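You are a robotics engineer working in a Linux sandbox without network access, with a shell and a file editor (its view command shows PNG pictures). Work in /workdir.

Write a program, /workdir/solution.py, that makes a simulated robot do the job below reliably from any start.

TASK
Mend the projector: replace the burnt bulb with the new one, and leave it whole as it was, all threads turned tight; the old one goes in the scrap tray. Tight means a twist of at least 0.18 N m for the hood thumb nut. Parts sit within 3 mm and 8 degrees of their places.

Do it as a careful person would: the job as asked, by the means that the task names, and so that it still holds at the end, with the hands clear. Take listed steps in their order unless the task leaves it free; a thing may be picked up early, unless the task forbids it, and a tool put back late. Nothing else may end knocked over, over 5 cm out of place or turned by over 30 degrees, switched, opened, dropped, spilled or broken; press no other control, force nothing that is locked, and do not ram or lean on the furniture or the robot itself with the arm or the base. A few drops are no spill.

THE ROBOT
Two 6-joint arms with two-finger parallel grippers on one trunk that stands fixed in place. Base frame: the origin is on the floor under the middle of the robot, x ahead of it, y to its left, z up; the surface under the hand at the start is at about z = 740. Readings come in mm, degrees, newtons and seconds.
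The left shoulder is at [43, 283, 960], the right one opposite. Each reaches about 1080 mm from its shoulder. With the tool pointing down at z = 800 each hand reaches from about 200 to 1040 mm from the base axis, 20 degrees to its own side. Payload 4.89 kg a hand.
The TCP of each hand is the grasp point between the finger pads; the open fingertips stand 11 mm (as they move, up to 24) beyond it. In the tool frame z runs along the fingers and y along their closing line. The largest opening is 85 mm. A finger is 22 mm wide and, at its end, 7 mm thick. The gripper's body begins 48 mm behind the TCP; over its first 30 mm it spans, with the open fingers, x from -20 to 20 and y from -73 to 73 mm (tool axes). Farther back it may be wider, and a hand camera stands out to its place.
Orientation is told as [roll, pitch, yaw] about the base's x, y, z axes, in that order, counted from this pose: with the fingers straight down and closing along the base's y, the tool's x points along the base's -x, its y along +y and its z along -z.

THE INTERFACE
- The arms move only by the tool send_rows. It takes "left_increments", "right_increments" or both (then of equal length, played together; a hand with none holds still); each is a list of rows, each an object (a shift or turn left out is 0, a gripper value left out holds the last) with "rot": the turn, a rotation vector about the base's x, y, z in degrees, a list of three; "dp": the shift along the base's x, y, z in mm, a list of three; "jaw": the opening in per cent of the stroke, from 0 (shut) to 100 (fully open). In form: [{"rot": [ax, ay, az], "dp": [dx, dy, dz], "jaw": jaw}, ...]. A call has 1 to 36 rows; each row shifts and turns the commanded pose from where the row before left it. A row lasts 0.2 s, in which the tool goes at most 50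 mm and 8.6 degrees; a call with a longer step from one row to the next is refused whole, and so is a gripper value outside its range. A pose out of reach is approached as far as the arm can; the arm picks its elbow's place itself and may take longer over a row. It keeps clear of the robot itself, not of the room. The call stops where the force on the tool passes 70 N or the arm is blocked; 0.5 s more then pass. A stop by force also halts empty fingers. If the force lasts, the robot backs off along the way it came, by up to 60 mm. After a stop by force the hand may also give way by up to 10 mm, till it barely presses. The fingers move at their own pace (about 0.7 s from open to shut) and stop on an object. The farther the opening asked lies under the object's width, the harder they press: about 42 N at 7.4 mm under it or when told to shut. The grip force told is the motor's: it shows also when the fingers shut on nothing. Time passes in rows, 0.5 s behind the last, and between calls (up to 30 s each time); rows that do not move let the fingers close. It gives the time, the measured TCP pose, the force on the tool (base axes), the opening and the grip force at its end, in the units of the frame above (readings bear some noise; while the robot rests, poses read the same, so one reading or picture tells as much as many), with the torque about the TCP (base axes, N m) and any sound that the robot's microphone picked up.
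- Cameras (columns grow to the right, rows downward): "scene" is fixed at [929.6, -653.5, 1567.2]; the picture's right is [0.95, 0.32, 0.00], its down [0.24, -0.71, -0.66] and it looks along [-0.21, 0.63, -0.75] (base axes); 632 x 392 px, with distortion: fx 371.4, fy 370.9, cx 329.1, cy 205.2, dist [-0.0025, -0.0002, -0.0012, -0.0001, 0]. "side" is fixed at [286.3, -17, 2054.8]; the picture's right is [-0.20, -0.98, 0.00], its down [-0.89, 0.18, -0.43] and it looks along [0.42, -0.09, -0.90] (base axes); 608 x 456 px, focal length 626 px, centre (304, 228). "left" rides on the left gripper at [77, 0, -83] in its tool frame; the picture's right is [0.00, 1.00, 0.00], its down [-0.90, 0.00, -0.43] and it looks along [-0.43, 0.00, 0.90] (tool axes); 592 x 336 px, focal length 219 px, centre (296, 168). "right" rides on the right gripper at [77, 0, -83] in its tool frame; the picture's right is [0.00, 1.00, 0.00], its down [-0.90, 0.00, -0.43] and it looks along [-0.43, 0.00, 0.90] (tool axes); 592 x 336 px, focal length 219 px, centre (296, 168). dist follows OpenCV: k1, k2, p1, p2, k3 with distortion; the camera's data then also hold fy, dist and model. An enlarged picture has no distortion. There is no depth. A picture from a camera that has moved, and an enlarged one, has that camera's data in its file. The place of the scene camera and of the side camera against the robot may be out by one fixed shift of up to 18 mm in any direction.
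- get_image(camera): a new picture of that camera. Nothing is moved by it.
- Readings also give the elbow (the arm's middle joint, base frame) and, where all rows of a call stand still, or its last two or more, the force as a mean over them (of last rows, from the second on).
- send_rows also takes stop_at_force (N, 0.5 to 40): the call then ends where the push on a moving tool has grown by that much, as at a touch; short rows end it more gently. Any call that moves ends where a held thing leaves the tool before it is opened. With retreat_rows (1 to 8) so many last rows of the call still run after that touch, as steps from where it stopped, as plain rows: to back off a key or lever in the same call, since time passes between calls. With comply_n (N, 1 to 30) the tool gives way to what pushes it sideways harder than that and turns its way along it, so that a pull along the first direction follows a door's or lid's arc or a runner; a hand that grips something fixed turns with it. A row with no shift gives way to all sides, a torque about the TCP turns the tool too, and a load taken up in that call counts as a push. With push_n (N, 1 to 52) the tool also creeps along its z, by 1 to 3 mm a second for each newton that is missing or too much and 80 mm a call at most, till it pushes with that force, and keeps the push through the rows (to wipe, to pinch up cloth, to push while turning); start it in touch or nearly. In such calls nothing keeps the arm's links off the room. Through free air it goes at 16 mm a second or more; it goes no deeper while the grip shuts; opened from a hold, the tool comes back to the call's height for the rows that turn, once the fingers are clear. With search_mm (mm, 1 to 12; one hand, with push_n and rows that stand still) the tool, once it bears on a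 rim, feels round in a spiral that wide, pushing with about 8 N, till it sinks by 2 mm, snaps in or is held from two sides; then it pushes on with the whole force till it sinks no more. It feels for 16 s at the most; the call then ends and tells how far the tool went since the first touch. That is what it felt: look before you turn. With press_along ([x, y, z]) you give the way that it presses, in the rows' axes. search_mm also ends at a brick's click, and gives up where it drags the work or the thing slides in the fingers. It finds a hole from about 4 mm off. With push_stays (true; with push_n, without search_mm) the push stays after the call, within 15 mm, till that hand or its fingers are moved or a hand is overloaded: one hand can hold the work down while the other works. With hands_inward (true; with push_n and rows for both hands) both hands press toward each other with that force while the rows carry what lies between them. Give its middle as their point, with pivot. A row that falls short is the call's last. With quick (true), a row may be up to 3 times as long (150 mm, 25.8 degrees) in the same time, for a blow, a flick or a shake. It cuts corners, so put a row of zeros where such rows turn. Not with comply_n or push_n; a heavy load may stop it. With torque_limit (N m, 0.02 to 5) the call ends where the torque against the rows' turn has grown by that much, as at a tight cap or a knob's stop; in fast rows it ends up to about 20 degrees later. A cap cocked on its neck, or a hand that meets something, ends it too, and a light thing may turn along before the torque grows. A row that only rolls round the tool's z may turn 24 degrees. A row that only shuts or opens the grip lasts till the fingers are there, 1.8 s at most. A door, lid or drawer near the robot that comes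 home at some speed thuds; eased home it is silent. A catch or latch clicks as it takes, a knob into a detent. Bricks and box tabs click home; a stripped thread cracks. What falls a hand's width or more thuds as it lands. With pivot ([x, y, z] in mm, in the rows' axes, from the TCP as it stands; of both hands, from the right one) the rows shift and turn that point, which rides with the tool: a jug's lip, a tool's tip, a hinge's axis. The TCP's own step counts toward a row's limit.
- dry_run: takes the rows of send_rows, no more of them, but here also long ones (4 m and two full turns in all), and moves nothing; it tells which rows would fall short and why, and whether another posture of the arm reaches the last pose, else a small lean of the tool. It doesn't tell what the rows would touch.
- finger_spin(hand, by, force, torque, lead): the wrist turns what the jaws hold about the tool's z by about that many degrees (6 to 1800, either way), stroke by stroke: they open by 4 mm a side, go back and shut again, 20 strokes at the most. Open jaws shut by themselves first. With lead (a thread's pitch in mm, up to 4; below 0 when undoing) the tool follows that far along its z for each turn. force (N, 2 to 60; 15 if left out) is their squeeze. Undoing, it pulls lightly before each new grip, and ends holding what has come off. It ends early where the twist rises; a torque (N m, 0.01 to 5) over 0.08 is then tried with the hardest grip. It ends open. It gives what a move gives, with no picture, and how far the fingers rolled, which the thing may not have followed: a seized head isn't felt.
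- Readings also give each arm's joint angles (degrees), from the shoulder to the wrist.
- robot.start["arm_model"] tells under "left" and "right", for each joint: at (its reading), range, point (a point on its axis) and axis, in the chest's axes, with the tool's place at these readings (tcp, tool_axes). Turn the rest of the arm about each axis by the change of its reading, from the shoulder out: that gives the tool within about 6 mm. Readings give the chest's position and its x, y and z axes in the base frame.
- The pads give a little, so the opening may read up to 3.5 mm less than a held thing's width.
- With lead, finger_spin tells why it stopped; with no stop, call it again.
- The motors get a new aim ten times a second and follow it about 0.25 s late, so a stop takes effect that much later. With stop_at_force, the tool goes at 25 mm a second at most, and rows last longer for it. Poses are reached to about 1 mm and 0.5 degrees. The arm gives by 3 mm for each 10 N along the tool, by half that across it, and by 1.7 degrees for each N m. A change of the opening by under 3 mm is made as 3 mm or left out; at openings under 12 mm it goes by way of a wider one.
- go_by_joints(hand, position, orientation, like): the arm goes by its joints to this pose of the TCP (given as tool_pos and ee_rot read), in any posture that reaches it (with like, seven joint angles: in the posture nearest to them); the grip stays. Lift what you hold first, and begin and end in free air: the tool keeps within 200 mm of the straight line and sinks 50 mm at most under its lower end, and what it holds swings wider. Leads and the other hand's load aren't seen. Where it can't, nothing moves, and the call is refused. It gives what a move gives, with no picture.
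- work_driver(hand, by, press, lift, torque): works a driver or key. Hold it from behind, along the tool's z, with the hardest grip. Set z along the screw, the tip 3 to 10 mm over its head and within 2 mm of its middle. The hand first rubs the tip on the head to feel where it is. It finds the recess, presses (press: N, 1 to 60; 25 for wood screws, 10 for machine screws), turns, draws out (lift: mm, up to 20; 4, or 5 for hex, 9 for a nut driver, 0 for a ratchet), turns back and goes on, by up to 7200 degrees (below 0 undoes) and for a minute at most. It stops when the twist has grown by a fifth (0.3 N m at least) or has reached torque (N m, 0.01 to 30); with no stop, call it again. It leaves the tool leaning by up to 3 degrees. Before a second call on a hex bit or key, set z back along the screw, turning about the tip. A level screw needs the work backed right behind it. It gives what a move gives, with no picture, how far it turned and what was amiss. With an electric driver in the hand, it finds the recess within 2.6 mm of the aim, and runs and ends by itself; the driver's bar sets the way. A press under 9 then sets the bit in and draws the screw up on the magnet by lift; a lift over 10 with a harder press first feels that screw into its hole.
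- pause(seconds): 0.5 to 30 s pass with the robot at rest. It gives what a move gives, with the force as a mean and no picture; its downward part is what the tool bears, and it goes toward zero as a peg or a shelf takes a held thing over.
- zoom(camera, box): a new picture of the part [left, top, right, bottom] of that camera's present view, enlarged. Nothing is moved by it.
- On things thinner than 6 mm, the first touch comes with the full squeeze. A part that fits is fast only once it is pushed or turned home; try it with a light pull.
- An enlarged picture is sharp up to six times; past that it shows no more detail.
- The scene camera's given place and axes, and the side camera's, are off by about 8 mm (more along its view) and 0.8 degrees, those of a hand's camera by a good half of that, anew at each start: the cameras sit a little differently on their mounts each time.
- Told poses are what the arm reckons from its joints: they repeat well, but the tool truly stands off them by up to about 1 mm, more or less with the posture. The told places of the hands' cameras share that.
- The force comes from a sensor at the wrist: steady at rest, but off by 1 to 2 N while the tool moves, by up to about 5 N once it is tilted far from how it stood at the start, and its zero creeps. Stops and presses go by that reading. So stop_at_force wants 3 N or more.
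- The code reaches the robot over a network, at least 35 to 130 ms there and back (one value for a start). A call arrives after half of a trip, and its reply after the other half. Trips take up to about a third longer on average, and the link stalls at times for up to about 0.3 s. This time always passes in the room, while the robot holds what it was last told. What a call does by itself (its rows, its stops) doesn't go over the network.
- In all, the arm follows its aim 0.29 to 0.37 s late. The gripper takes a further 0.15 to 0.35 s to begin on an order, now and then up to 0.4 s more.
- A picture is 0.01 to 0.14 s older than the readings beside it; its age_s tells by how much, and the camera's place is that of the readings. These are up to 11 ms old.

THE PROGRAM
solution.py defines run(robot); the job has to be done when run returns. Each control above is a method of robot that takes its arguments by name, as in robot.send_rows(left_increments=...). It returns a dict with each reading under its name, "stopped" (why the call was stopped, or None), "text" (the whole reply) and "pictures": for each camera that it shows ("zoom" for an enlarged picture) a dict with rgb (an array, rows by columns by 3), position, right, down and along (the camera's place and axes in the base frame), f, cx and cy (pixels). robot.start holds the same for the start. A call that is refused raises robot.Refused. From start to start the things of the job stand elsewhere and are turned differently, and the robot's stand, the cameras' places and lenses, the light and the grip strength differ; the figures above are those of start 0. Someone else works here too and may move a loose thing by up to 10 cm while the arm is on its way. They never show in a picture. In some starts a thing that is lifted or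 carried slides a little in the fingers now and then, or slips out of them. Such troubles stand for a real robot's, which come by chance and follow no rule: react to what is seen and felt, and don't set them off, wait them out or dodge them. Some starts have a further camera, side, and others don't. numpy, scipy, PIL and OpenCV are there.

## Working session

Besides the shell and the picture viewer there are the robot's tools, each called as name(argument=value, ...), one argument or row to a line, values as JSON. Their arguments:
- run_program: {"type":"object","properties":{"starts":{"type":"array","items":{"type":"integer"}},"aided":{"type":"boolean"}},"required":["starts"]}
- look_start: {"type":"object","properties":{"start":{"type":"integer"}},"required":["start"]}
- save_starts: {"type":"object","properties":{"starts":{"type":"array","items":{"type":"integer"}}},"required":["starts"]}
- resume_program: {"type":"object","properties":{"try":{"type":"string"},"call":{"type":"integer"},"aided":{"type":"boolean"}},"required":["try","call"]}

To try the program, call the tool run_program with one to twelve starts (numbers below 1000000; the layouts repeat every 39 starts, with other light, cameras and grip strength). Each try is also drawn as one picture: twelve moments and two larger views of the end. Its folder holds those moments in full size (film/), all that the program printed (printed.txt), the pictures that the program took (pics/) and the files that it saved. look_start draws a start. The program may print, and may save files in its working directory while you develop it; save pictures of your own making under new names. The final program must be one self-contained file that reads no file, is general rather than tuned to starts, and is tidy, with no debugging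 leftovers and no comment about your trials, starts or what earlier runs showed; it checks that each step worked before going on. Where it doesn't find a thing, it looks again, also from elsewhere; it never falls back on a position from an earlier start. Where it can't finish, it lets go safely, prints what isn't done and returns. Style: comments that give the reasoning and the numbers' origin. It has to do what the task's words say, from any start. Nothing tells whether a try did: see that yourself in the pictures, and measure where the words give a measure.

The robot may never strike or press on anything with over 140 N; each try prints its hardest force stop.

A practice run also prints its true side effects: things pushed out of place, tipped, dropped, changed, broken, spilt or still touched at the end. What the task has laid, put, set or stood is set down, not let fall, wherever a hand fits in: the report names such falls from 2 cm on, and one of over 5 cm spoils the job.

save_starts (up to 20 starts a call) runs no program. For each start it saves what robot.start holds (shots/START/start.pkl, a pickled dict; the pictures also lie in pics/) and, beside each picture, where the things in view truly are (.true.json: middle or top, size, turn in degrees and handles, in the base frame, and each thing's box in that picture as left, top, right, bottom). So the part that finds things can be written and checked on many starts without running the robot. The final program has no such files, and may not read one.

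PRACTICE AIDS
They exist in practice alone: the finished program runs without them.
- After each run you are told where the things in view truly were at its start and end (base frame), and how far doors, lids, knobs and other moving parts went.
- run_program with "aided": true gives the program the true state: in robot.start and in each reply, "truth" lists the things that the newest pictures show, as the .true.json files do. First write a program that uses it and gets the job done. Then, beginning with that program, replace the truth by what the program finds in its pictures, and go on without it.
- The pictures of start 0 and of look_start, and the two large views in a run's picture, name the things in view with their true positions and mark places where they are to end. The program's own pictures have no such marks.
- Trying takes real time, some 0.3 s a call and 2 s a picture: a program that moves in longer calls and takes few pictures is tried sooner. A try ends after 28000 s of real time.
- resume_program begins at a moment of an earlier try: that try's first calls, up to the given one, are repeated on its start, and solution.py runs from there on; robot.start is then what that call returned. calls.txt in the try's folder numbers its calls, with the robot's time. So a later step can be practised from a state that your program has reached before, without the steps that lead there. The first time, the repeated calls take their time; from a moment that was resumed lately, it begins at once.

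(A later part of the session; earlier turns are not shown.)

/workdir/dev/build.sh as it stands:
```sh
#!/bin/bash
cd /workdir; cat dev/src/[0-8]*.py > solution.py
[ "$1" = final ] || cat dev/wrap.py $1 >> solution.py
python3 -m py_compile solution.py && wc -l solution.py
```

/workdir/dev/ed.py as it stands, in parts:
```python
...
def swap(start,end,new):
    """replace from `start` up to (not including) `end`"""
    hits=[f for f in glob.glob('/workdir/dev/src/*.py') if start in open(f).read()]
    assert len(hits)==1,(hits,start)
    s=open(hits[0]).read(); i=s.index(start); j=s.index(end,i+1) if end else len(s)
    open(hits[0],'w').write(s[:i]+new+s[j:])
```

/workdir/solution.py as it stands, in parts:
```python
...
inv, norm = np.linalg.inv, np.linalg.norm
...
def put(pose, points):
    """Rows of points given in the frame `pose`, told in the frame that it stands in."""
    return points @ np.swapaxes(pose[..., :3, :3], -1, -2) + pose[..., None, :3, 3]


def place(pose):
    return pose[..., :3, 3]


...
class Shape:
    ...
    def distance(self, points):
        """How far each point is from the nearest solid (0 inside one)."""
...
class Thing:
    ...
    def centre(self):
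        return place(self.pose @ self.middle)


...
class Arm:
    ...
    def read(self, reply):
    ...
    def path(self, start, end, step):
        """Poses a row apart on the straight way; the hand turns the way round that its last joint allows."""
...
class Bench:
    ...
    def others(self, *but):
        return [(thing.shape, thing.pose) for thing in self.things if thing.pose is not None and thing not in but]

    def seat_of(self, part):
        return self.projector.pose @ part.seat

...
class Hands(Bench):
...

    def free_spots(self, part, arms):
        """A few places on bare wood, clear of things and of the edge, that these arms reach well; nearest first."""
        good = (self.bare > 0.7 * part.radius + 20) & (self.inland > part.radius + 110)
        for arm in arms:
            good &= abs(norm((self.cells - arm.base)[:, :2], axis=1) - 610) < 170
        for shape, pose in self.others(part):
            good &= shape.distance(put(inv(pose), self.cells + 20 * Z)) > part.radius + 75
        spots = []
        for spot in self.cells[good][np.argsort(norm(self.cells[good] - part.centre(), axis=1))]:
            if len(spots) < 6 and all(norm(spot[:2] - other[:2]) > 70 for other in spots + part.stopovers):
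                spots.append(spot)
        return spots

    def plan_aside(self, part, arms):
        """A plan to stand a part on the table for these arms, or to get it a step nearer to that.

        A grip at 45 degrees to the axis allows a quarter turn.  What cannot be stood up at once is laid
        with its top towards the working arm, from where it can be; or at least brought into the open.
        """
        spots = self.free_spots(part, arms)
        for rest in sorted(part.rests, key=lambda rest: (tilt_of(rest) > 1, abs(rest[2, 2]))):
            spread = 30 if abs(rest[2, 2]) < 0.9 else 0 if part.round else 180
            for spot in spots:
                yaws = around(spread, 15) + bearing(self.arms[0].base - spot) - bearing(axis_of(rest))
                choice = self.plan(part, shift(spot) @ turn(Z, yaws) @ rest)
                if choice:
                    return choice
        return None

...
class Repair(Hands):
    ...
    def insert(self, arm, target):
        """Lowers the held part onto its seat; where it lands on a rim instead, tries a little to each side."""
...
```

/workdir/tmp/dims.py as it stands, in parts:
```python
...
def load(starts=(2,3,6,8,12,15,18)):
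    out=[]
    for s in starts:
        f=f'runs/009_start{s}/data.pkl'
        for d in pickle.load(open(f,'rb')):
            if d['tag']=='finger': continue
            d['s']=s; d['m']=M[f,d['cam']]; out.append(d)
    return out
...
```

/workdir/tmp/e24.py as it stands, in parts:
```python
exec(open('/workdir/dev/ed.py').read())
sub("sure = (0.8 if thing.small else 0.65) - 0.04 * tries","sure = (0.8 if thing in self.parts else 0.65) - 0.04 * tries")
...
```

```bash
cd /workdir && cat dev/src/70_job.py; cat dev/wrap.py
```

```text
# ------------------------------------------------------------------------------
# The repair.
# ------------------------------------------------------------------------------

PITCH, THREAD = 1.0, 7.0  # a nut rises 1 mm a turn and lies loose on its stud 7 mm over the hood
TIGHT = 0.27  # N m: half as much again as the 0.18 asked, and short of where the pads slip on the nut
PRESS = 52  # N: push fits go home under 45 N at most
OVER_TRAY = 38  # the bulb is brought in this high over the tray's floor, which is 16 mm over its rim


class Repair(Hands):
    def __init__(self, robot):
        super().__init__(robot)
        self.finished = set()  # parts seen and felt to be where they are to end
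        self.surveyed = self.done = False

    def lose(self, thing):
        self.finished.discard(thing)
        return super().lose(thing)

    # -- thumb nuts

    def room_to_spin(self, arm, nut, way):
        """How far the hand can turn about the nut, anticlockwise from above (way 1) or clockwise (-1)."""
        angles = way * np.arange(10, 330, 4)
        poses = about(place(nut.pose), turn(Z, angles)) @ arm.aim
        good = (arm.spare(shift(3 * Z) @ poses) > 0) & (self.clearance(arm, poses, arm.grip.width + PLAY, nut) > -1)
        count = np.cumprod(good).sum()
        return angles[count - 1] if count else 0

    def fresh_grip(self, arm, nut, way):
        """Opens, centres on the nut, winds the wrist back and shuts; gives the open hand's force and twist."""
        yaw = bearing((arm.aim @ inv(arm.grip.tool))[:3, 0])
        arm.move(shift(place(nut.pose)) @ turn(Z, yaw) @ arm.grip.tool, gap=arm.grip.width + PLAY, still=0)
        arm.spin(place(nut.pose), self.room_to_spin(arm, nut, -way))
        unloaded = arm.force[2], arm.torque[2]
        self.shut(arm, nut)
        return unloaded

    def stroke(self, arm, nut, way, **options):
        """Turns the gripped nut as far as the wrist goes, following its thread; gives the turns made."""
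        degrees, height = self.room_to_spin(arm, nut, way), self.height(nut)
        rise = np.clip(height + PITCH * degrees / 360, 0, THREAD) - height
        arm.spin(place(nut.pose), degrees, rise, **options)
        nut.pose = shift(rise * Z) @ nut.pose
        return max(abs(degrees), 30) / 360

    def height(self, part):
        return part.pose[2, 3] - self.seat_of(part)[2, 3]

    def unscrew(self, arm, nut):
        turns = 0
        while turns < 1.6 * THREAD / PITCH:
            weight, _ = self.fresh_grip(arm, nut, 1)
            turns += self.stroke(arm, nut, 1, still=0)
            if self.height(nut) > THREAD - 2.5:
                # Pulled up by 3 mm, a nut that is still on its thread holds the hand back with 6 N or more.
                held = inv(shift(place(nut.pose)) @ turn(Z, bearing((arm.pose @ inv(arm.grip.tool))[:3, 0]))) @ arm.pose
                arm.rise(3)
                if arm.force[2] > weight - 3.5:
                    arm.load, arm.hold = nut, held
                    return
                arm.rise(-3, still=0)
        self.release(arm, nut)
        self.check_seated(arm, nut)
        raise Setback("a thumb nut does not come off")

    def screw_on(self, arm, nut):
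        """Runs the nut down its stud, on whose tip it has been set, and tightens it; True if it got tight."""
        arm.load, nut.pose = None, shift(THREAD * Z) @ self.seat_of(nut)
        turns, zero, twist = 0, 0.0, 0.0
        while turns < 1.8 * THREAD / PITCH:
            # A light push makes the thread catch in the first turn.
            turns += self.stroke(arm, nut, -1, pace=11.5, torque_limit=0.2, **({"push_n": 4} if turns < 1 else {}))
            if "torque" in arm.stopped:
                break
            _, zero = self.fresh_grip(arm, nut, -1)
        else:
            return False
        # Only a reading at rest can be trusted, so the last of the turn is made in small steps.
        for _ in range(60):
            if not self.room_to_spin(arm, nut, -1):
                _, zero = self.fresh_grip(arm, nut, -1)
            arm.spin(place(nut.pose), -2)
            twist = max(twist, arm.torque[2] - zero)
            if twist > TIGHT:
                break
        print(f"A thumb nut is turned to {twist:.2f} N m.")
        return twist > 0.22  # the 0.18 asked, and the reading's noise

    # -- bulbs

    def pull_out(self, arm):
        """Pulls the held bulb out of the socket's catch, about 3 N harder with each step."""
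        start, weight = arm.pose, arm.force[2]
        for _ in range(18):
            arm.rise(1.5)
            risen = arm.pose[2, 3] - start[2, 3]
            if "pop" in arm.heard or risen > 3 and arm.force[2] > weight - 3:
                return
            if risen > 4:
                break
        arm.move(start, 3)
        self.release(arm, arm.load)
        raise Setback("the bulb does not come out")

    def press_home(self, arm):
        """Presses the held bulb down, about 4 N harder with each step; True once it is heard to snap in."""
        start, weight, snapped = arm.aim, arm.force[2], False
        while not snapped and arm.force[2] - weight < PRESS and start[2, 3] - arm.pose[2, 3] < 12:
            arm.rise(-2)
            snapped = "snap" in arm.heard or "click" in arm.heard
        arm.move(shift((arm.pose[2, 3] - start[2, 3] - 0.5) * Z) @ start, 3)
        return snapped

    def free(self, arm, part):
        seated = self.seated(part)
        if seated and part in self.nuts:
            return self.unscrew(arm, part)
        super().free(arm, part)
        if seated and part in (self.old_bulb, self.new_bulb):
            self.pull_out(arm)

    def look_at_tray(self, arm):
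        self.vantage(arm, self.tray.centre(), 130, put(self.tray.pose, self.tray.shape.edges[::6, :3]), self.tray)
        if not self.inspect(arm, self.tray, 20):
            self.lose(self.tray)
            self.seek(self.tray)

    def glance_at_tray(self, arm):
        """Finds the tray from where the hand is, close over it, or else from a better place."""
        if not self.inspect(arm, self.tray, 20):
            self.look_at_tray(arm)

    def in_tray(self):
        inside = put(inv(self.tray.pose) @ self.old_bulb.pose, self.old_bulb.skin)
        return (abs(inside).max(0) < (65, 55, TRAY_FLOOR + 32)).all()

    def scrap(self, bulb):
        """Lays the burnt bulb in the tray, by way of the table where one grip or one arm won't do."""
        def plan():
            return self.plan(bulb, self.tray.pose @ shift(TRAY_FLOOR * Z) @ bulb.spins @ bulb.rests[1])

        if not self.in_tray():
            choice = plan()
            if not choice:
                return self.set_aside(bulb, self.arm_for(self.tray.centre()))
            arm, grip, target = choice
            self.take(arm, bulb, grip)
            self.carry(arm, target, OVER_TRAY)
            self.glance_at_tray(arm)
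            choice = plan()
            if not choice:
                raise Setback("the tray needs another grip")
            self.call_in(arm)
            self.set_down(arm, choice[2], OVER_TRAY)
            self.glance_at_tray(arm)
        if self.in_tray():
            self.finished.add(bulb)

    # -- putting it together

    def insert(self, arm, target):
        """Lowers the held part onto its seat; where it lands on a rim instead, tries a little to each side."""
        part = arm.load
        for offset in [0 * X, 0 * X, *(1.6 * circle(4))]:
            arm.move(shift(offset + self.height(part) * Z) @ target @ arm.hold)
            # Rims and stud tips stop a part 9 mm or more over its seat, a nut 12 mm.
            if self.lower(arm, shift(offset) @ target, 18) < (THREAD + 2.7 if part in self.nuts else 4):
                return
            arm.rise(6)
            self.measure_hold(arm)
        arm.rise(part.lift - self.height(part))
        raise Setback(f"the {part.name} does not go onto its seat")

    def check_seated(self, arm, part):
        """Looks at a part from where the hand is; the task allows it 3 mm and 8 degrees.

        The view is slanting, so a part that sits too high seems off to one side; only then is its height sought.
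        """
        for height in (0, 7):
            part.pose = shift(height * Z) @ self.seat_of(part)
            seen = self.inspect(arm, part, 6, height)
            if seen and norm(place(part.pose) - place(self.seat_of(part))) < 2.6 and tilt_of(part.pose) < 6:
                return
        self.finished.discard(part)
        raise Setback(f"the {part.name} does not sit right") if seen else self.lose(part)

    def mount(self, part):
        def plan():
            return self.plan(part, self.seat_of(part)[None], mounting=True)

        if self.held(part) or not plan():
            return self.set_aside(part)
        for nut in self.nuts * (part is self.hood):  # one that has rolled up to the projector would be hemmed in
            if self.projector.shape.distance(put(inv(self.projector.pose), nut.centre()[None])) < 70:
                return self.set_aside(nut)
        self.gauge()
        beneath = self.parts[self.parts.index(part) - 1]
        if beneath is not self.old_bulb and not self.aloft(part):
            self.check_seated(self.arms[0], beneath)
        choice = plan()
        if not choice:
            raise Setback(f"the {part.name}'s seat is out of reach")
        arm, grip, target = choice
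        self.take(arm, part, grip)
        self.carry(arm, target, part.lift)
        if part in self.nuts:  # wound back first, so that the first stroke is a long one
            back = self.room_to_spin(arm, part, 1)
            arm.spin(place(target), back)
            target = target @ turn(Z, back)
        self.insert(arm, target)
        fast = (self.screw_on(arm, part) if part in self.nuts
                else self.press_home(arm) if part is self.new_bulb else True)
        self.release(arm, part)
        self.check_seated(arm, part)
        if not fast:
            raise Setback(f"the {part.name} is not fast")
        self.finished.add(part)

    def last_look(self):
        """Sees that the hood, the nuts and the burnt bulb are still where they were put."""
        self.gauge()
        self.check_seated(self.arms[0], self.hood)
        arm = self.arm_for(self.tray.centre())
        self.look_at_tray(arm)
        if not any(self.inspect(arm, self.old_bulb, reach) for reach in (8, 30)) or not self.in_tray():
            raise self.lose(self.old_bulb)
        self.done = True

    def advance(self):
        """Makes the next move, chosen from where things now are, so that a mishap needs no plan of its own."""
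        if not self.surveyed:
            self.survey()
            self.surveyed = True
        for thing in (self.tray, *self.parts):
            if thing.pose is None:
                self.seek(thing)
        part = next((part for part in self.parts if part not in self.finished), None)
        if part is None:
            return self.last_look()
        for other in reversed(self.parts):
            # What goes on after the part has to be off the projector, as long as the part has business there.
            in_the_way = (self.parts.index(other) > self.parts.index(part) and self.aloft(other)
                          and (part is not self.old_bulb or self.aloft(part))
                          and not (part in self.nuts and self.seated(other)))
            if in_the_way or other is not part and self.held(other):
                self.finished.discard(other)
                return self.set_aside(other)
        return self.scrap(part) if part is self.old_bulb else self.mount(part)

    def work(self):
        setbacks = 0  # in a row
        for _ in range(50):  # about 15 moves when all goes well
            try:
                self.advance()
                self.failures, setbacks = [], 0
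            except (Setback, self.arms[0].robot.Refused) as trouble:
                print(f"Setback: {trouble}.")
                self.failures += [arm.aim for arm in self.arms]
                setbacks += 5 if isinstance(trouble, Missing) else 1
            if self.done or setbacks > 8:
                return

    def withdraw(self):
        """Puts down whatever is still held and takes both hands clear."""
        for arm in sorted(self.arms, key=lambda arm: arm.side * arm.aim[1, 3]):
            try:
                if arm.load:
                    self.set_aside(arm.load)
            except (Setback, arm.robot.Refused) as trouble:
                print(f"Setback: {trouble}.")
            try:
                if arm.load:
                    arm.rise(self.table - arm.aim[2, 3], 3, stop_at_force=TOUCH + 1)
                    self.release(arm, arm.load)
                self.park(arm)
            except (Setback, arm.robot.Refused) as trouble:
                print(f"The {arm.name} hand stays where it is: {trouble}.")


def run(robot):
    repair = Repair(robot)
    repair.work()
    repair.withdraw()
    left = [part.name for part in repair.parts if part not in repair.finished]
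    print("Not done, not in its final place: " + ", ".join(left) + "." if left else "The projector is mended.")

# ===================== DEV WRAPPER =====================
import sys,os,pickle,time,traceback,functools
_run=run
def run(robot):
    np.set_printoptions(precision=1,suppress=True,linewidth=200)
    out=sys.stdout; log=open('log.txt','w',buffering=1); S=dict(t=0,truth={},depth=0,n=0,calls=0,job=None); REC=[]; said=[]
    class Tee:
        def write(s,x):
            if x.strip(): log.write(f"## {S['t']:.0f} {x}\n"); said.append(f"{S['t']:.0f}:{x}")
        def flush(s): pass
    def L(*a): log.write(f"{S['t']:5.0f} "+' '*S['depth']+' '.join(map(str,a))+'\n')
    def P(T): return 'None' if T is None else f"{place(T)} tilt{angle_between(axis_of(T),Z):.0f} b{bearing(axis_of(T)) if abs(T[2,2])<.99 else bearing(T[:3,0]):.0f}"
    class R:
        start=robot.start; Refused=robot.Refused
        def __getattr__(s,n):
            def f(**k):
                r=getattr(robot,n)(**k); S['calls']+=1
                S['t']=r.get('time',S['t'])
                if S['t']>3500: raise RuntimeError('dev time limit')
                if r.get('truth') is not None: S['truth']=r['truth']
                if n=='send_rows':
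                    a=[x for x in k if x.endswith('increments')][0]; h=a.split('_')[0]; rows=k[a]; g=lambda x:np.array(r.get(h+'_'+x))
                    L('.',S['calls'],h[0],len(rows),{x:v for x,v in k.items() if x!=a} or '',g('tool_pos'),g('ee_rot'),'F',g('wrist_force'),'Tz',g('wrist_torque')[2],'g',g('finger_gap'),(r['stopped'] or '')[:75],r.get('heard') or '')
                return r
            return f
    NAMES={'thumb nut':'hood thumb nut','hood':'lamp hood','chimney':'lamp chimney','projector':'projector body'}
    def err(th):
        c=[t for t in S['truth'] if t['name']==NAMES.get(th.name,th.name) and 'centre' in t]
        if not c or th.name=='leaflet': return ''
        if th.pose is None: return 'true '+str([(t['centre'],t['tilt']) for t in c])
        m=th.centre() if th.name!='projector' else place(th.pose@shift((0,-62,69)))
        t=min(c,key=lambda t:norm(t['centre']-m)); return f"err {m-t['centre']} truetilt {t['tilt']}"
    def show(x):
        if isinstance(x,(Thing,Arm)): return x.name
        if isinstance(x,np.ndarray): return P(x) if x.shape==(4,4) else str(x) if x.size<5 else '[]'
        if isinstance(x,Grip): return f'grip{tilt_of(x.tool@DOWN):.0f}w{x.width:.0f}'
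        if isinstance(x,tuple): return '('+', '.join(map(show,x))+')'
        return f'{x:.2f}' if isinstance(x,float) else type(x).__name__ if isinstance(x,View) else str(x)
    def trace(cls,name,enter=True):
        f=getattr(cls,name)
        @functools.wraps(f)
        def g(self,*a,**k):
            S['job']=self if isinstance(self,Bench) else S['job']
            if enter: L('>',name,*map(show,a))
            S['depth']+=1; t0=time.process_time(); old=S.get('ctx'); S['ctx']=name
            th=[x for x in a if isinstance(x,Thing)] or [x.load for x in a if isinstance(x,Arm) and x.load]
            if th: S['thing']=th[0].name
            try: r=f(self,*a,**k)
            finally: S['depth']-=1; S['ctx']=old
            dt=time.process_time()-t0
            if name=='plan' and r: L('<plan',a[0].name,r[0].name,f'grip{angle_between(axis_of(r[1].tool),-Z):.0f} ->',P(r[2]),f'cpu{dt:.1f}')
            elif not enter: L('<',name,*[x.name for x in th[:1]],show(r),*([P(th[0].pose),err(th[0])] if th else []),f'cpu{dt:.1f}')
            return r
        setattr(cls,name,g)
    for n in 'survey seek gauge take set_aside set_down mount scrap unscrew screw_on insert press_home pull_out park vantage withdraw rummage'.split():
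        if hasattr(Repair,n): trace(Repair,n)
    for n in 'inspect spot measure_hold plan'.split(): trace(Repair,n,False)
    G=globals(); _loc=locate; _tm=true_mount; _vi=View.__init__
    def vi(self,picture,hand,mount,gap,white):
        _vi(self,picture,hand,mount,gap,white); self.no=S['calls']
        j=S['job']; REC.append(dict(no=self.no,jpg=cv2.imencode('.png',picture['rgb'])[1],pic={k:picture[k] for k in('f','cx','cy')},hand=hand,mount=mount,gap=gap,white=white,ctx=S.get('ctx'),thing=S.get('thing'),truth=S['truth'],poses=[t.pose for t in j.things],table=j.table,loc=[]))
    View.__init__=vi
    def loc(sights,pose,pivot,reach):
        f=_loc(sights,pose,pivot,reach); d=inv(pivot)@f.pose@inv(pose)@pivot
        L('locate',sights[0].view.no,np.array(reach,float),'->',np.r_[place(d),rotation_between(np.eye(4),d)],f'e{f.edges:.2f} c{f.colours:.2f}')
        [r for r in REC if r['no']==sights[0].view.no][-1]['loc'].append(dict(pose=pose,pivot=pivot,reach=reach,found=tuple(f),step=sights[0].shape.step))
        return f
    def tm(v,t):
        m=_tm(v,t); L('mount',None if m is None else np.r_[place(inv(t)@m),rotation_between(np.eye(4),inv(t)@m)]); return m
    G['locate']=loc; G['true_mount']=tm
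    sys.stdout=Tee()
    try:
        if 'hook' in G: hook(S,L)
        _run(R())
    except Exception:
        log.write(traceback.format_exc()); said.append(traceback.format_exc()[-700:])
    finally:
        sys.stdout=out; j=S['job']; pickle.dump(dict(rec=REC,bare=j.bare,inland=j.inland,poses=[t.pose for t in j.things],aims=[(a.name,a.aim) for a in j.arms],start={k:v for k,v in robot.start.items()}),open('data.pkl','wb')); log.close()
    print(' | '.join(said).replace('A thumb nut is turned to','T').replace('Setback: ','!').replace('The projector is mended.','OK')[-900:])
```

```bash
cd /workdir && dev/build.sh final && cp solution.py dev/final_candidate_1.py && grep -n '^##' runs/022_start251/log.txt | head -30; cat dev/drop.py; ls runs/022_start251 runs/022_start251/film
```

```text
1747 solution.py
115:## 202 DROP thumb nut [900. 162. 901.]
118:## 208 Setback: the thumb nut slipped out of the fingers.
142:## 247 Setback: the thumb nut is not between the fingers.
255:## 432 DROP hood [828. 165. 951.]
258:## 440 Setback: the hood slipped out of the fingers.
331:## 653 DROP burnt bulb [881. 101. 892.]
334:## 660 Setback: the burnt bulb slipped out of the fingers.
349:## 665 Setback: no hand can get at the burnt bulb.
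358:## 665 Setback: no hand can get at the burnt bulb.
367:## 665 Setback: no hand can get at the burnt bulb.
376:## 665 Setback: no hand can get at the burnt bulb.
434:## 798 Setback: the burnt bulb is not between the fingers.
438:## 798 Setback: no hand can get at the burnt bulb.
481:## 871 Setback: no hand can get at the burnt bulb.
514:## 920 Setback: no hand can get at the burnt bulb.
520:## 936 Not done, not in its final place: burnt bulb, new bulb, chimney, hood, thumb nut, thumb nut.
def hook(S,L):
    """my own test of the recovery: the fingers are opened at random moments of a carry"""
    f=Arm.follow; st={}
    def follow(self,poses=(),gap=None,still=2,**k):
        rng=st.setdefault('rng',np.random.default_rng(int(abs(self.pose[:3,3].sum()*1000))+SEED))
        if self.load and len(poses)>2 and st.get("n",0)<3:
            for i,p in enumerate(poses[:-1]):
                th=self.load; old=th.pose; th.pose=p@inv(self.hold); low=put(th.pose,th.skin)[:,2].min(); ok=low>752 and not S['job'].seated(th,16); th.pose=old
                if ok and rng.random()<RATE.get(th.name,.03):
                    f(self,poses[:i+1],None,0,**k); st['n']=st.get('n',0)+1; print(f'DROP {th.name} {th.centre().round()}')
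                    f(self,(),self.grip.width+3,0); f(self,(),self.grip.width-SQUEEZE); return f(self,poses[i+1:],None,still,**k)
        return f(self,poses,gap,still,**k)
    Arm.follow=follow
SEED=5
RATE={'thumb nut':.012,'hood':.012,'chimney':.02}
runs/022_start251:
calls.txt
data.pkl
film
film.png
log.txt
pics
printed.txt
solution.py

runs/022_start251/film:
00_0s.png
01_41s.png
02_71s.png
03_114s.png
04_150s.png
05_210s.png
06_272s.png
07_378s.png
08_485s.png
09_689s.png
10_809s.png
11_936s.png
```

```bash
cd /workdir && sed -n 325,440p runs/022_start251/log.txt | grep -v locate | cut -c1-190 | head -90
```

```text
  649     . 241 l 3  [880.9 101.7 839.3] [ 0.1 -0.2 14.9] F [0.5 0.1 0.3] Tz 0.0 g 24.4  pop
  651    . 242 l 6 {'stop_at_force': 15} [880.8 101.7 857. ] [ 0.1 -0.2 14.9] F [ 0.3  0.  -0.1] Tz -0.02 g 24.4  
  651    < measure_hold burnt bulb None [880.2 101.6 797.9] tilt0 b-0  cpu0.1
  651   > set_down left [ 600.  -140.   740.8] tilt0 b-46
  653    . 244 l 2  [881.2 101.5 916.7] [ 0.1 -0.2 14.9] F [ 0.7 -0.1  0.2] Tz -0.01 g 24.4  
## 653 DROP burnt bulb [881. 101. 892.]
  654    . 245 l 1  [881.2 101.5 917.1] [ 0.1 -0.2 14.9] F [ 0.5 -0.2  0.3] Tz -0.03 g 28.0  thud
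  656    . 246 l 3  [881.2 101.5 917.1] [ 0.1 -0.2 14.9] F [0.7 0.  0.2] Tz -0.03 g 13.2  
## 660 Setback: the burnt bulb slipped out of the fingers.
  660 > seek burnt bulb
  660  > park right
  661  . 248 l 5  [ 852.6  112.4 1040.6] [ 0.1 -0.2 14.9] F [0.2 0.3 0. ] Tz 0.0 g 13.2  
  663  . 249 l 4  [ 852.4  112.2 1040.8] [ 0.  -0.1  0.1] F [ 0.4 -0.3  0.1] Tz 0.0 g 13.2  
  665  . 250 l 3  [ 852.4  112.2 1040.7] [ 0.  -0.1  0.1] F [0.4 0.1 0.3] Tz 0.0 g 85.2  
  665   < inspect burnt bulb False [880.5 101.4 775.4] tilt0 b-0  cpu0.5
  665   < inspect burnt bulb True [901.9 101.  770. ] tilt19 b-180  cpu1.9
  665  < spot burnt bulb None [901.9 101.  770. ] tilt19 b-180  cpu8.4
  665 > scrap burnt bulb
  665  < plan burnt bulb None [901.9 101.  770. ] tilt19 b-180  cpu0.1
  665  > set_aside burnt bulb right
## 665 Setback: no hand can get at the burnt bulb.
  665 > seek burnt bulb
  665  > park right
  665   < inspect burnt bulb True [880.1 101.3 775.2] tilt0 b-0  cpu0.5
  665  < spot burnt bulb None [880.1 101.3 775.2] tilt0 b-0  cpu6.2
  665 > scrap burnt bulb
  665  < plan burnt bulb None [880.1 101.3 775.2] tilt0 b-0  cpu0.1
  665  > set_aside burnt bulb right
## 665 Setback: no hand can get at the burnt bulb.
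  665 > seek burnt bulb
  665  > park right
  665   < inspect burnt bulb True [880.  101.3 775.4] tilt0 b-0  cpu0.5
  665  < spot burnt bulb None [880.  101.3 775.4] tilt0 b-0  cpu4.7
  665 > scrap burnt bulb
  665  < plan burnt bulb None [880.  101.3 775.4] tilt0 b-0  cpu0.1
  665  > set_aside burnt bulb right
## 665 Setback: no hand can get at the burnt bulb.
  665 > seek burnt bulb
  665  > park right
  665   < inspect burnt bulb True [880.  101.3 775.4] tilt0 b-0  cpu0.5
  665  < spot burnt bulb None [880.  101.3 775.4] tilt0 b-0  cpu8.8
  665 > scrap burnt bulb
  665  < plan burnt bulb None [880.  101.3 775.4] tilt0 b-0  cpu0.1
  665  > set_aside burnt bulb right
## 665 Setback: no hand can get at the burnt bulb.
  665 > seek burnt bulb
  665  > park right
  665  < spot burnt bulb None None  cpu4.1
  665  > park right
  704  . 270 l 15  [ 852.2  112.3 1040.5] [ 0.1  0.  99.8] F [0.4 0.5 0.8] Tz 0.01 g 85.2  
  704   < inspect burnt bulb False [929.4  96.  785.3] tilt90 b-92  cpu2.2
  704   < inspect burnt bulb False [841.   41.5 772.8] tilt0 b0  cpu1.9
  704  < spot burnt bulb None None  cpu11.7
  704  > park right
  723  . 277 l 27  [ 852.8  112.5 1041. ] [  -0.3   -0.1 -100.1] F [0.5 0.6 0.7] Tz 0.01 g 85.2  
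  723   < inspect burnt bulb False [905.5 197.  740.8] tilt0 b0  cpu2.7
  723   < inspect burnt bulb False [904.2 120.5 892.3] tilt90 b89  cpu1.9
  723  < spot burnt bulb None None  cpu10.2
  723  > park right
  736  . 283 l 5  [ 797.2  134.3 1150.9] [  -0.3   -0.1 -100.1] F [ 0.5 -0.4  0.3] Tz -0.02 g 85.2  
  739  . 284 l 14  [ 680.7  269.9 1150.5] [ -0.1 -14.  -21. ] F [0.6 0.4 0.3] Tz -0.02 g 85.2  
  739   < inspect burnt bulb False [908.1 827.8 753.3] tilt90 b-131  cpu0.4
  739   < inspect burnt bulb False [957.5 784.7 753.3] tilt90 b-179  cpu2.7
  739  < spot burnt bulb None None  cpu8.4
  750  . 290 r 4  [ 389.8 -559.9 1150.7] [0.2 0.1 0. ] F [-1.2  0.2 -0.4] Tz 0.0 g 85.2  
  753  . 291 r 12  [ 680.1 -269.5 1150.8] [  0.1 -14.1  21. ] F [-1.1  0.2  0.3] Tz -0.01 g 85.2  
  753   < inspect burnt bulb False [1136.6  821.4  753.3] tilt90 b-114  cpu2.1
  753  < spot burnt bulb None None  cpu6.1
  762  . 295 l 8  [ 449.7  269.5 1150.9] [0.  0.1 0.1] F [0.1 0.5 0.2] Tz 0.01 g 85.2  
  762   < inspect burnt bulb True [871.5 105.  782. ] tilt0 b0  cpu0.5
  762  < spot burnt bulb None [871.5 105.  782. ] tilt0 b0  cpu6.2
  762 > scrap burnt bulb
  762  <plan burnt bulb right grip45 -> [ 859.4 -301.2  757.3] tilt90 b-74 cpu0.1
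  762  > take right burnt bulb grip45w25
  762   > park left
  771    . 300 l 9  [ 389.4  559.1 1150.1] [0.  0.1 0. ] F [0.3 0.  0.4] Tz 0.01 g 85.2  
  773    . 301 l 4  [ 390.1  559.8 1070.7] [0.1 0.1 0. ] F [ 0.5 -0.1  0.7] Tz 0.01 g 85.2  
  776   . 302 r 11  [ 816.   105.3 1150.4] [  0.3 -44.8  -0.3] F [-2.4  2.6  0.6] Tz -0.28 g 85.2  
  788   . 303 r 9 {'stop_at_force': 15} [816.6 105.4 874.3] [  0.3 -44.8  -0.2] F [-2.4  2.4  0.5] Tz -0.26 g 85.2  
  790   . 304 r 3  [816.7 105.1 874.5] [  0.1 -44.9  -0.2] F [-2.9  2.2  0.9] Tz -0.24 g 35.2  
  790   < inspect burnt bulb True [880.4 102.1 782. ] tilt0 b-0  cpu0.5
  792   . 306 r 1  [825.6 102.4 873.6] [  0.1 -44.8  -0.1] F [-2.6  2.8  0.1] Tz -0.29 g 35.2  
  795   . 307 r 14 {'stop_at_force': 5} [866.7 102.6 833.7] [  0.1 -44.9  -0.2] F [-2.2  2.3  0.1] Tz -0.25 g 35.2  
  795   < inspect burnt bulb True [880.9 102.1 772.1] tilt2 b0  cpu1.3
  798   . 309 r 6  [826.  102.4 873.8] [  0.1 -44.9  -0.2] F [-2.6  2.3 -0.2] Tz -0.24 g 35.2  
## 798 Setback: the burnt bulb is not between the fingers.
  798 > scrap burnt bulb
  798  < plan burnt bulb None [880.9 102.1 772.1] tilt2 b0  cpu0.0
  798  > set_aside burnt bulb right
## 798 Setback: no hand can get at the burnt bulb.
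```

View /workdir/runs/022_start251/film.png

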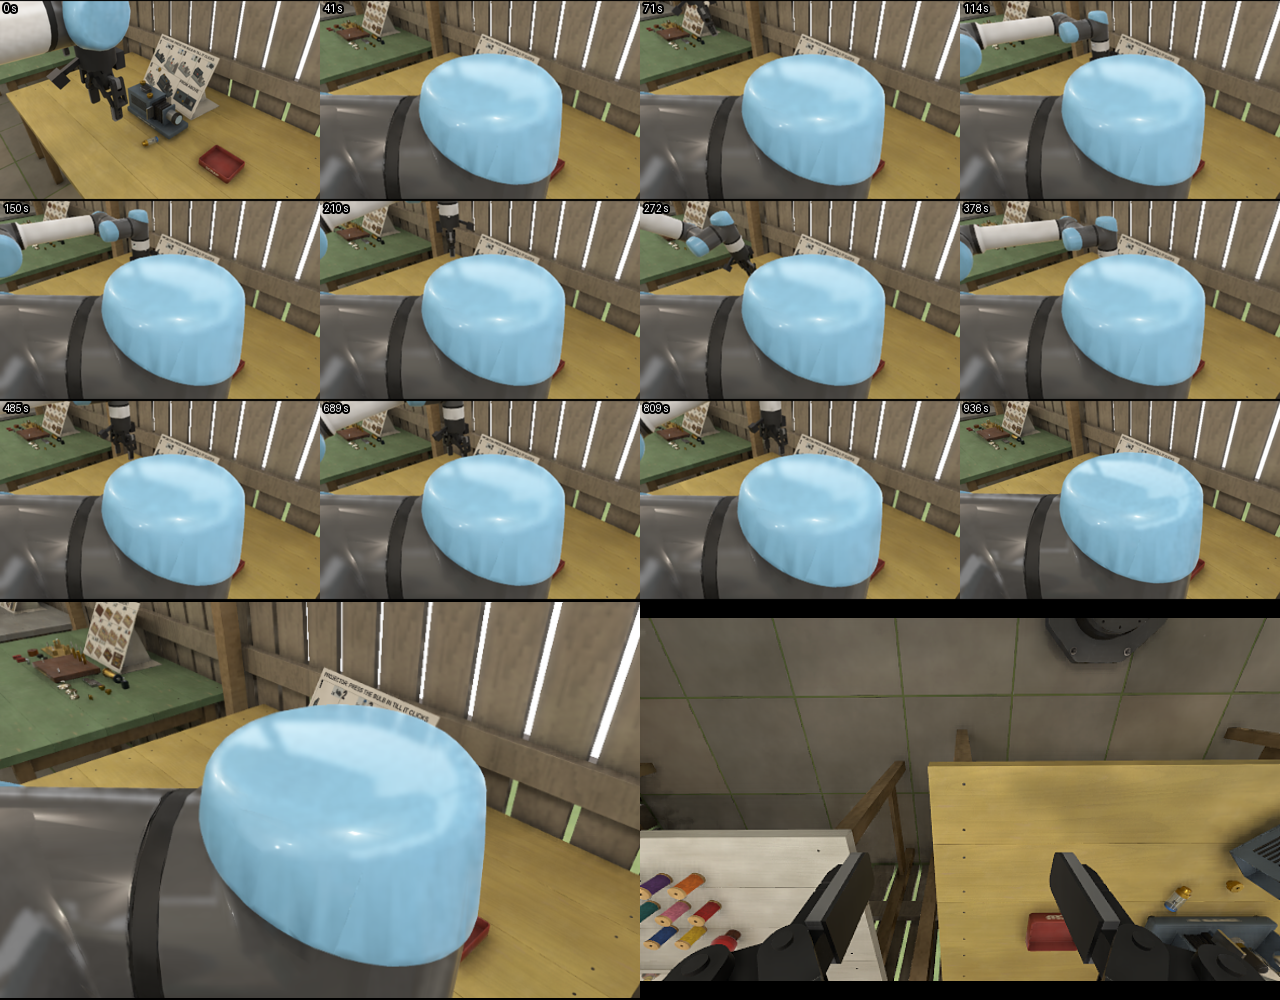

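```bash
cd /workdir && cat dev/recs.py | head -40; cat > tmp/t1.py <<'E'
import pickle,sys,numpy as np
sys.path.insert(0,'/workdir')
from solution import *
d=pickle.load(open('runs/022_start251/data.pkl','rb'))
class R: start=d['start']
j=Repair(R); j.bare,j.inland=d['bare'],d['inland']
r=[r for r in d['rec'] if r['no']>255][0]
for t,p in zip(j.things,r['poses']): t.pose=p; print(t.name,None if p is None else place(p).round())
j.table=r['table']; j.cells[:,2]=j.table
j.old_bulb.pose=j.seat_of(j.old_bulb)
print(j.free_spots(j.old_bulb,j.arms))
j.old_bulb.stopovers=[np.array([600,-140.])]
print(j.free_spots(j.old_bulb,j.arms))
print([a.base for a in j.arms]); c=j.cells[j.inland>0]; print(c.min(0),c.max(0))
E
python3 tmp/t1.py
```

```text
exec(open('/workdir/dev/lib.py').read())
class FakeRobot:
    class Refused(Exception): pass
    def __init__(s,start): s.start=start
def load_run(path):
    D=pickle.load(open(path+'/data.pkl','rb')); job=Repair(FakeRobot(D['start'])); job.bare=D['bare']; job.inland=D['inland']; return D,job
def view_of(r):
    rgb=cv2.imdecode(r['jpg'],1); return View(dict(r['pic'],rgb=rgb),r['hand'],r['mount'],r['gap'],r['white'])
def set_state(job,r):
    for t,p in zip(job.things,r['poses']): t.pose=p
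    job.table=r['table']; job.cells[:,2]=r['table']
def thing_of(job,r,l):
    c=[t for t in job.things if t.shape.step==l['step']]
    if not c: return None
    n=[t for t in c if t.name==r['thing']] or c
    return min(n,key=lambda t:1e6 if t.pose is None else norm(place(t.pose)-place(l['pose'])))
def sight_of(job,r,l,v):
    t=thing_of(job,r,l)
    if t is None: return Sight(v,stud_shape())
    return Sight(v,t.shape) if r['ctx'] in('measure_grip','measure_hold','gauge') else job.sight(v,t)
NAMES={'thumb nut':'hood thumb nut','hood':'lamp hood','chimney':'lamp chimney','projector':'projector body'}
def collect(runs,name,pred=lambda r,job:True):
    out=[]
    for p in runs:
        D,job=load_run(p)
        for r in D['rec']:
            if r['thing']==name and r['loc'] and r['ctx']!='gauge':
                set_state(job,r)
                if pred(r,job):
                    v=view_of(r); s=sight_of(job,r,r['loc'][0],v); out.append((p,r,s))
    return out
def tune(items,make,p0,steps,leeway=(2,2,.3,0,0,1),rounds=2):
    def sc(p):
        sh=make(**p); return np.mean([fit([Sight(s.view,sh,s.others)],pose,shift(place(pose)),leeway).edges for s,pose in items])
    p=dict(p0); best=sc(p); print('start',best)
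    for k in range(rounds):
        for n,st in steps.items():
            vals=[p[n]+st*i/2**k for i in (-3,-2,-1,0,1,2,3)]; s=np.array([sc(dict(p,**{n:v})) for v in vals]); sm=np.convolve(np.pad(s,1,'edge'),[.25,.5,.25],'valid')
            p[n]=round(vals[sm.argmax()],2); print(n,p[n],s)
    return p
projector [880. 102. 741.]
leaflet [1027.  124.  741.]
scrap tray [ 869. -334.  741.]
burnt bulb None
new bulb [724. -54. 753.]
chimney [699. 200. 741.]
hood [596.  66. 856.]
thumb nut [720.  50. 741.]
thumb nut [821. 280. 741.]
[array([ 600.        , -140.        ,  740.78217189])]
[]
[array([ 60. , 420.1, 960. ]), array([  60. , -419.9,  960. ])]
[ 440.         -620.          740.78217189] [1250.          810.          740.78217189]
```

```bash
cd /workdir && cat dev/ed.py; cat > tmp/e.py <<'E'
exec(open('dev/ed.py').read())
swap('    def free_spots(self','    def plan_aside(','''    def free_spots(self, part, arms):
        """A few places on bare wood, clear of things and of the edge, that these arms reach.

        The nearest come first; cramped ones, awkward ones and those that have not helped before come last.
        """
        room = np.min([shape.distance(put(inv(pose), self.cells + 20 * Z)) for shape, pose in self.others(part)], 0)
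        off_reach = np.max([abs(norm((self.cells - arm.base)[:, :2], axis=1) - 610) for arm in arms], 0)
        good = (self.bare > 0.7 * part.radius + 20) & (self.inland > part.radius + 110)
        good &= (room > part.radius + 45) & (off_reach < 240)
        flaws = sum([room < part.radius + 75, off_reach > 170,
                     *[norm(self.cells[:, :2] - spot, axis=1) < 70 for spot in part.stopovers]])
        spots = []
        for spot in self.cells[good][np.argsort((norm(self.cells - part.centre(), axis=1) + 2000 * flaws)[good])]:
            if len(spots) < 8 and all(norm(spot - other) > 70 for other in spots):
                spots.append(spot)
        return spots

''')
E
python3 tmp/e.py && dev/build.sh final && sed -n '/def free_spots/,/def set_aside/p' solution.py && python3 tmp/t1.py | tail -4; head -30 dev/sim.py
```

```text
import glob
def sub(old,new,count=1):
    hits=[f for f in glob.glob('/workdir/dev/src/*.py')+['/workdir/dev/wrap.py'] if old in open(f).read()]
    assert len(hits)==1,(hits,old)
    s=open(hits[0]).read(); assert s.count(old)==count,(s.count(old),old)
    open(hits[0],'w').write(s.replace(old,new))
def swap(start,end,new):
    """replace from `start` up to (not including) `end`"""
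    hits=[f for f in glob.glob('/workdir/dev/src/*.py') if start in open(f).read()]
    assert len(hits)==1,(hits,start)
    s=open(hits[0]).read(); i=s.index(start); j=s.index(end,i+1) if end else len(s)
    open(hits[0],'w').write(s[:i]+new+s[j:])
1751 solution.py
    def free_spots(self, part, arms):
        """A few places on bare wood, clear of things and of the edge, that these arms reach.

        The nearest come first; cramped ones, awkward ones and those that have not helped before come last.
        """
        room = np.min([shape.distance(put(inv(pose), self.cells + 20 * Z)) for shape, pose in self.others(part)], 0)
        off_reach = np.max([abs(norm((self.cells - arm.base)[:, :2], axis=1) - 610) for arm in arms], 0)
        good = (self.bare > 0.7 * part.radius + 20) & (self.inland > part.radius + 110)
        good &= (room > part.radius + 45) & (off_reach < 240)
        flaws = sum([room < part.radius + 75, off_reach > 170,
                     *[norm(self.cells[:, :2] - spot, axis=1) < 70 for spot in part.stopovers]])
        spots = []
        for spot in self.cells[good][np.argsort((norm(self.cells - part.centre(), axis=1) + 2000 * flaws)[good])]:
            if len(spots) < 8 and all(norm(spot - other) > 70 for other in spots):
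                spots.append(spot)
        return spots

    def plan_aside(self, part, arms):
        """A plan to stand a part on the table for these arms, or to get it a step nearer to that.

        A grip at 45 degrees to the axis allows a quarter turn.  What cannot be stood up at once is laid
        with its top towards the working arm, from where it can be; or at least brought into the open.
        """
        spots = self.free_spots(part, arms)
        for rest in sorted(part.rests, key=lambda rest: (tilt_of(rest) > 1, abs(rest[2, 2]))):
            spread = 30 if abs(rest[2, 2]) < 0.9 else 0 if part.round else 180
            for spot in spots:
                yaws = around(spread, 15) + bearing(self.arms[0].base - spot) - bearing(axis_of(rest))
                choice = self.plan(part, shift(spot) @ turn(Z, yaws) @ rest)
                if choice:
                    return choice
        return None

    def set_aside(self, part, *also):
[array([ 600.        , -140.        ,  740.78217189]), array([ 670.        , -160.        ,  740.78217189]), array([ 620.        , -210.        ,  740.78217189]), array([600.        , 230.        , 740.78217189])]
[array([ 670.        , -160.        ,  740.78217189]), array([ 600.        , -140.        ,  740.78217189]), array([ 620.        , -210.        ,  740.78217189]), array([600.        , 230.        , 740.78217189])]
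[array([ 60. , 420.1, 960. ]), array([  60. , -419.9,  960. ])]
[ 440.         -620.          740.78217189] [1250.          810.          740.78217189]
"""kinematic simulator: planning / routing only.  usage: sim.py first last [pslip pmove] [v]"""
exec(open('/workdir/dev/lib.py').read())
import io,contextlib,traceback
START=pickle.load(open('/workdir/runs/012_start5/data.pkl','rb'))['start']
class FakeRobot:
    class Refused(Exception): pass
    start=START
W=dict(rng=None,pslip=0,pmove=0,job=None,v=False)
def P(T): return 'None' if T is None else f"{place(T).round()} tilt{angle_between(axis_of(T),Z):.0f} b{bearing(axis_of(T)) if abs(T[2,2])<.99 else bearing(T[:3,0]):.0f}"
def drop(job,th,at,spread,keep=False):
    rng=W['rng']
    for k in range(500):
        a=rng.uniform(0,360); p=np.r_[at[:2],740]+turn(Z,a)[:3,0]*rng.uniform(0.3*keep,1)*(spread+k*(not keep))
        if keep: pose=shift((*(p-at)[:2],0))@about(at,turn(Z,rng.uniform(-25,25)))@th.pose
        else:
            rest=th.rests[1] if 'bulb' in th.name else th.rests[rng.integers(len(th.rests))]
            pose=shift(p)@turn(Z,rng.uniform(0,360))@rest
        pts=put(pose,th.shape.skin(6))
        if all(s.distance(put(inv(q),pts)).min()>(20 if keep else 0.5) for s,q in job.others(th)) and job.inland[norm(job.cells-p,axis=1).argmin()]>30: return pose
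    return th.pose
def follow(self,poses=(),gap=None,still=2,**stops):
    job=W['job']
    if gap is not None: self.gap=gap
    poses=np.array(poses)
    if len(poses):
        if self.spare(poses).min()<-4: print('REACH',round(self.spare(poses).min()),[f.name for f in traceback.extract_stack()[-5:-1]])
        dist=norm(place(poses[-1])-place(self.aim))
        if self.load and dist>15 and W['rng'].random()<W['pslip']*dist/300:
            self.aim=self.pose=poses[W['rng'].integers(len(poses))]; th,self.load=self.load,None; th.pose=self.pose@inv(self.hold)
            th.true=job.seat_of(th) if job.seated(th,th.lift-10) else drop(job,th,th.centre(),20 if th is job.hood else 120)
```

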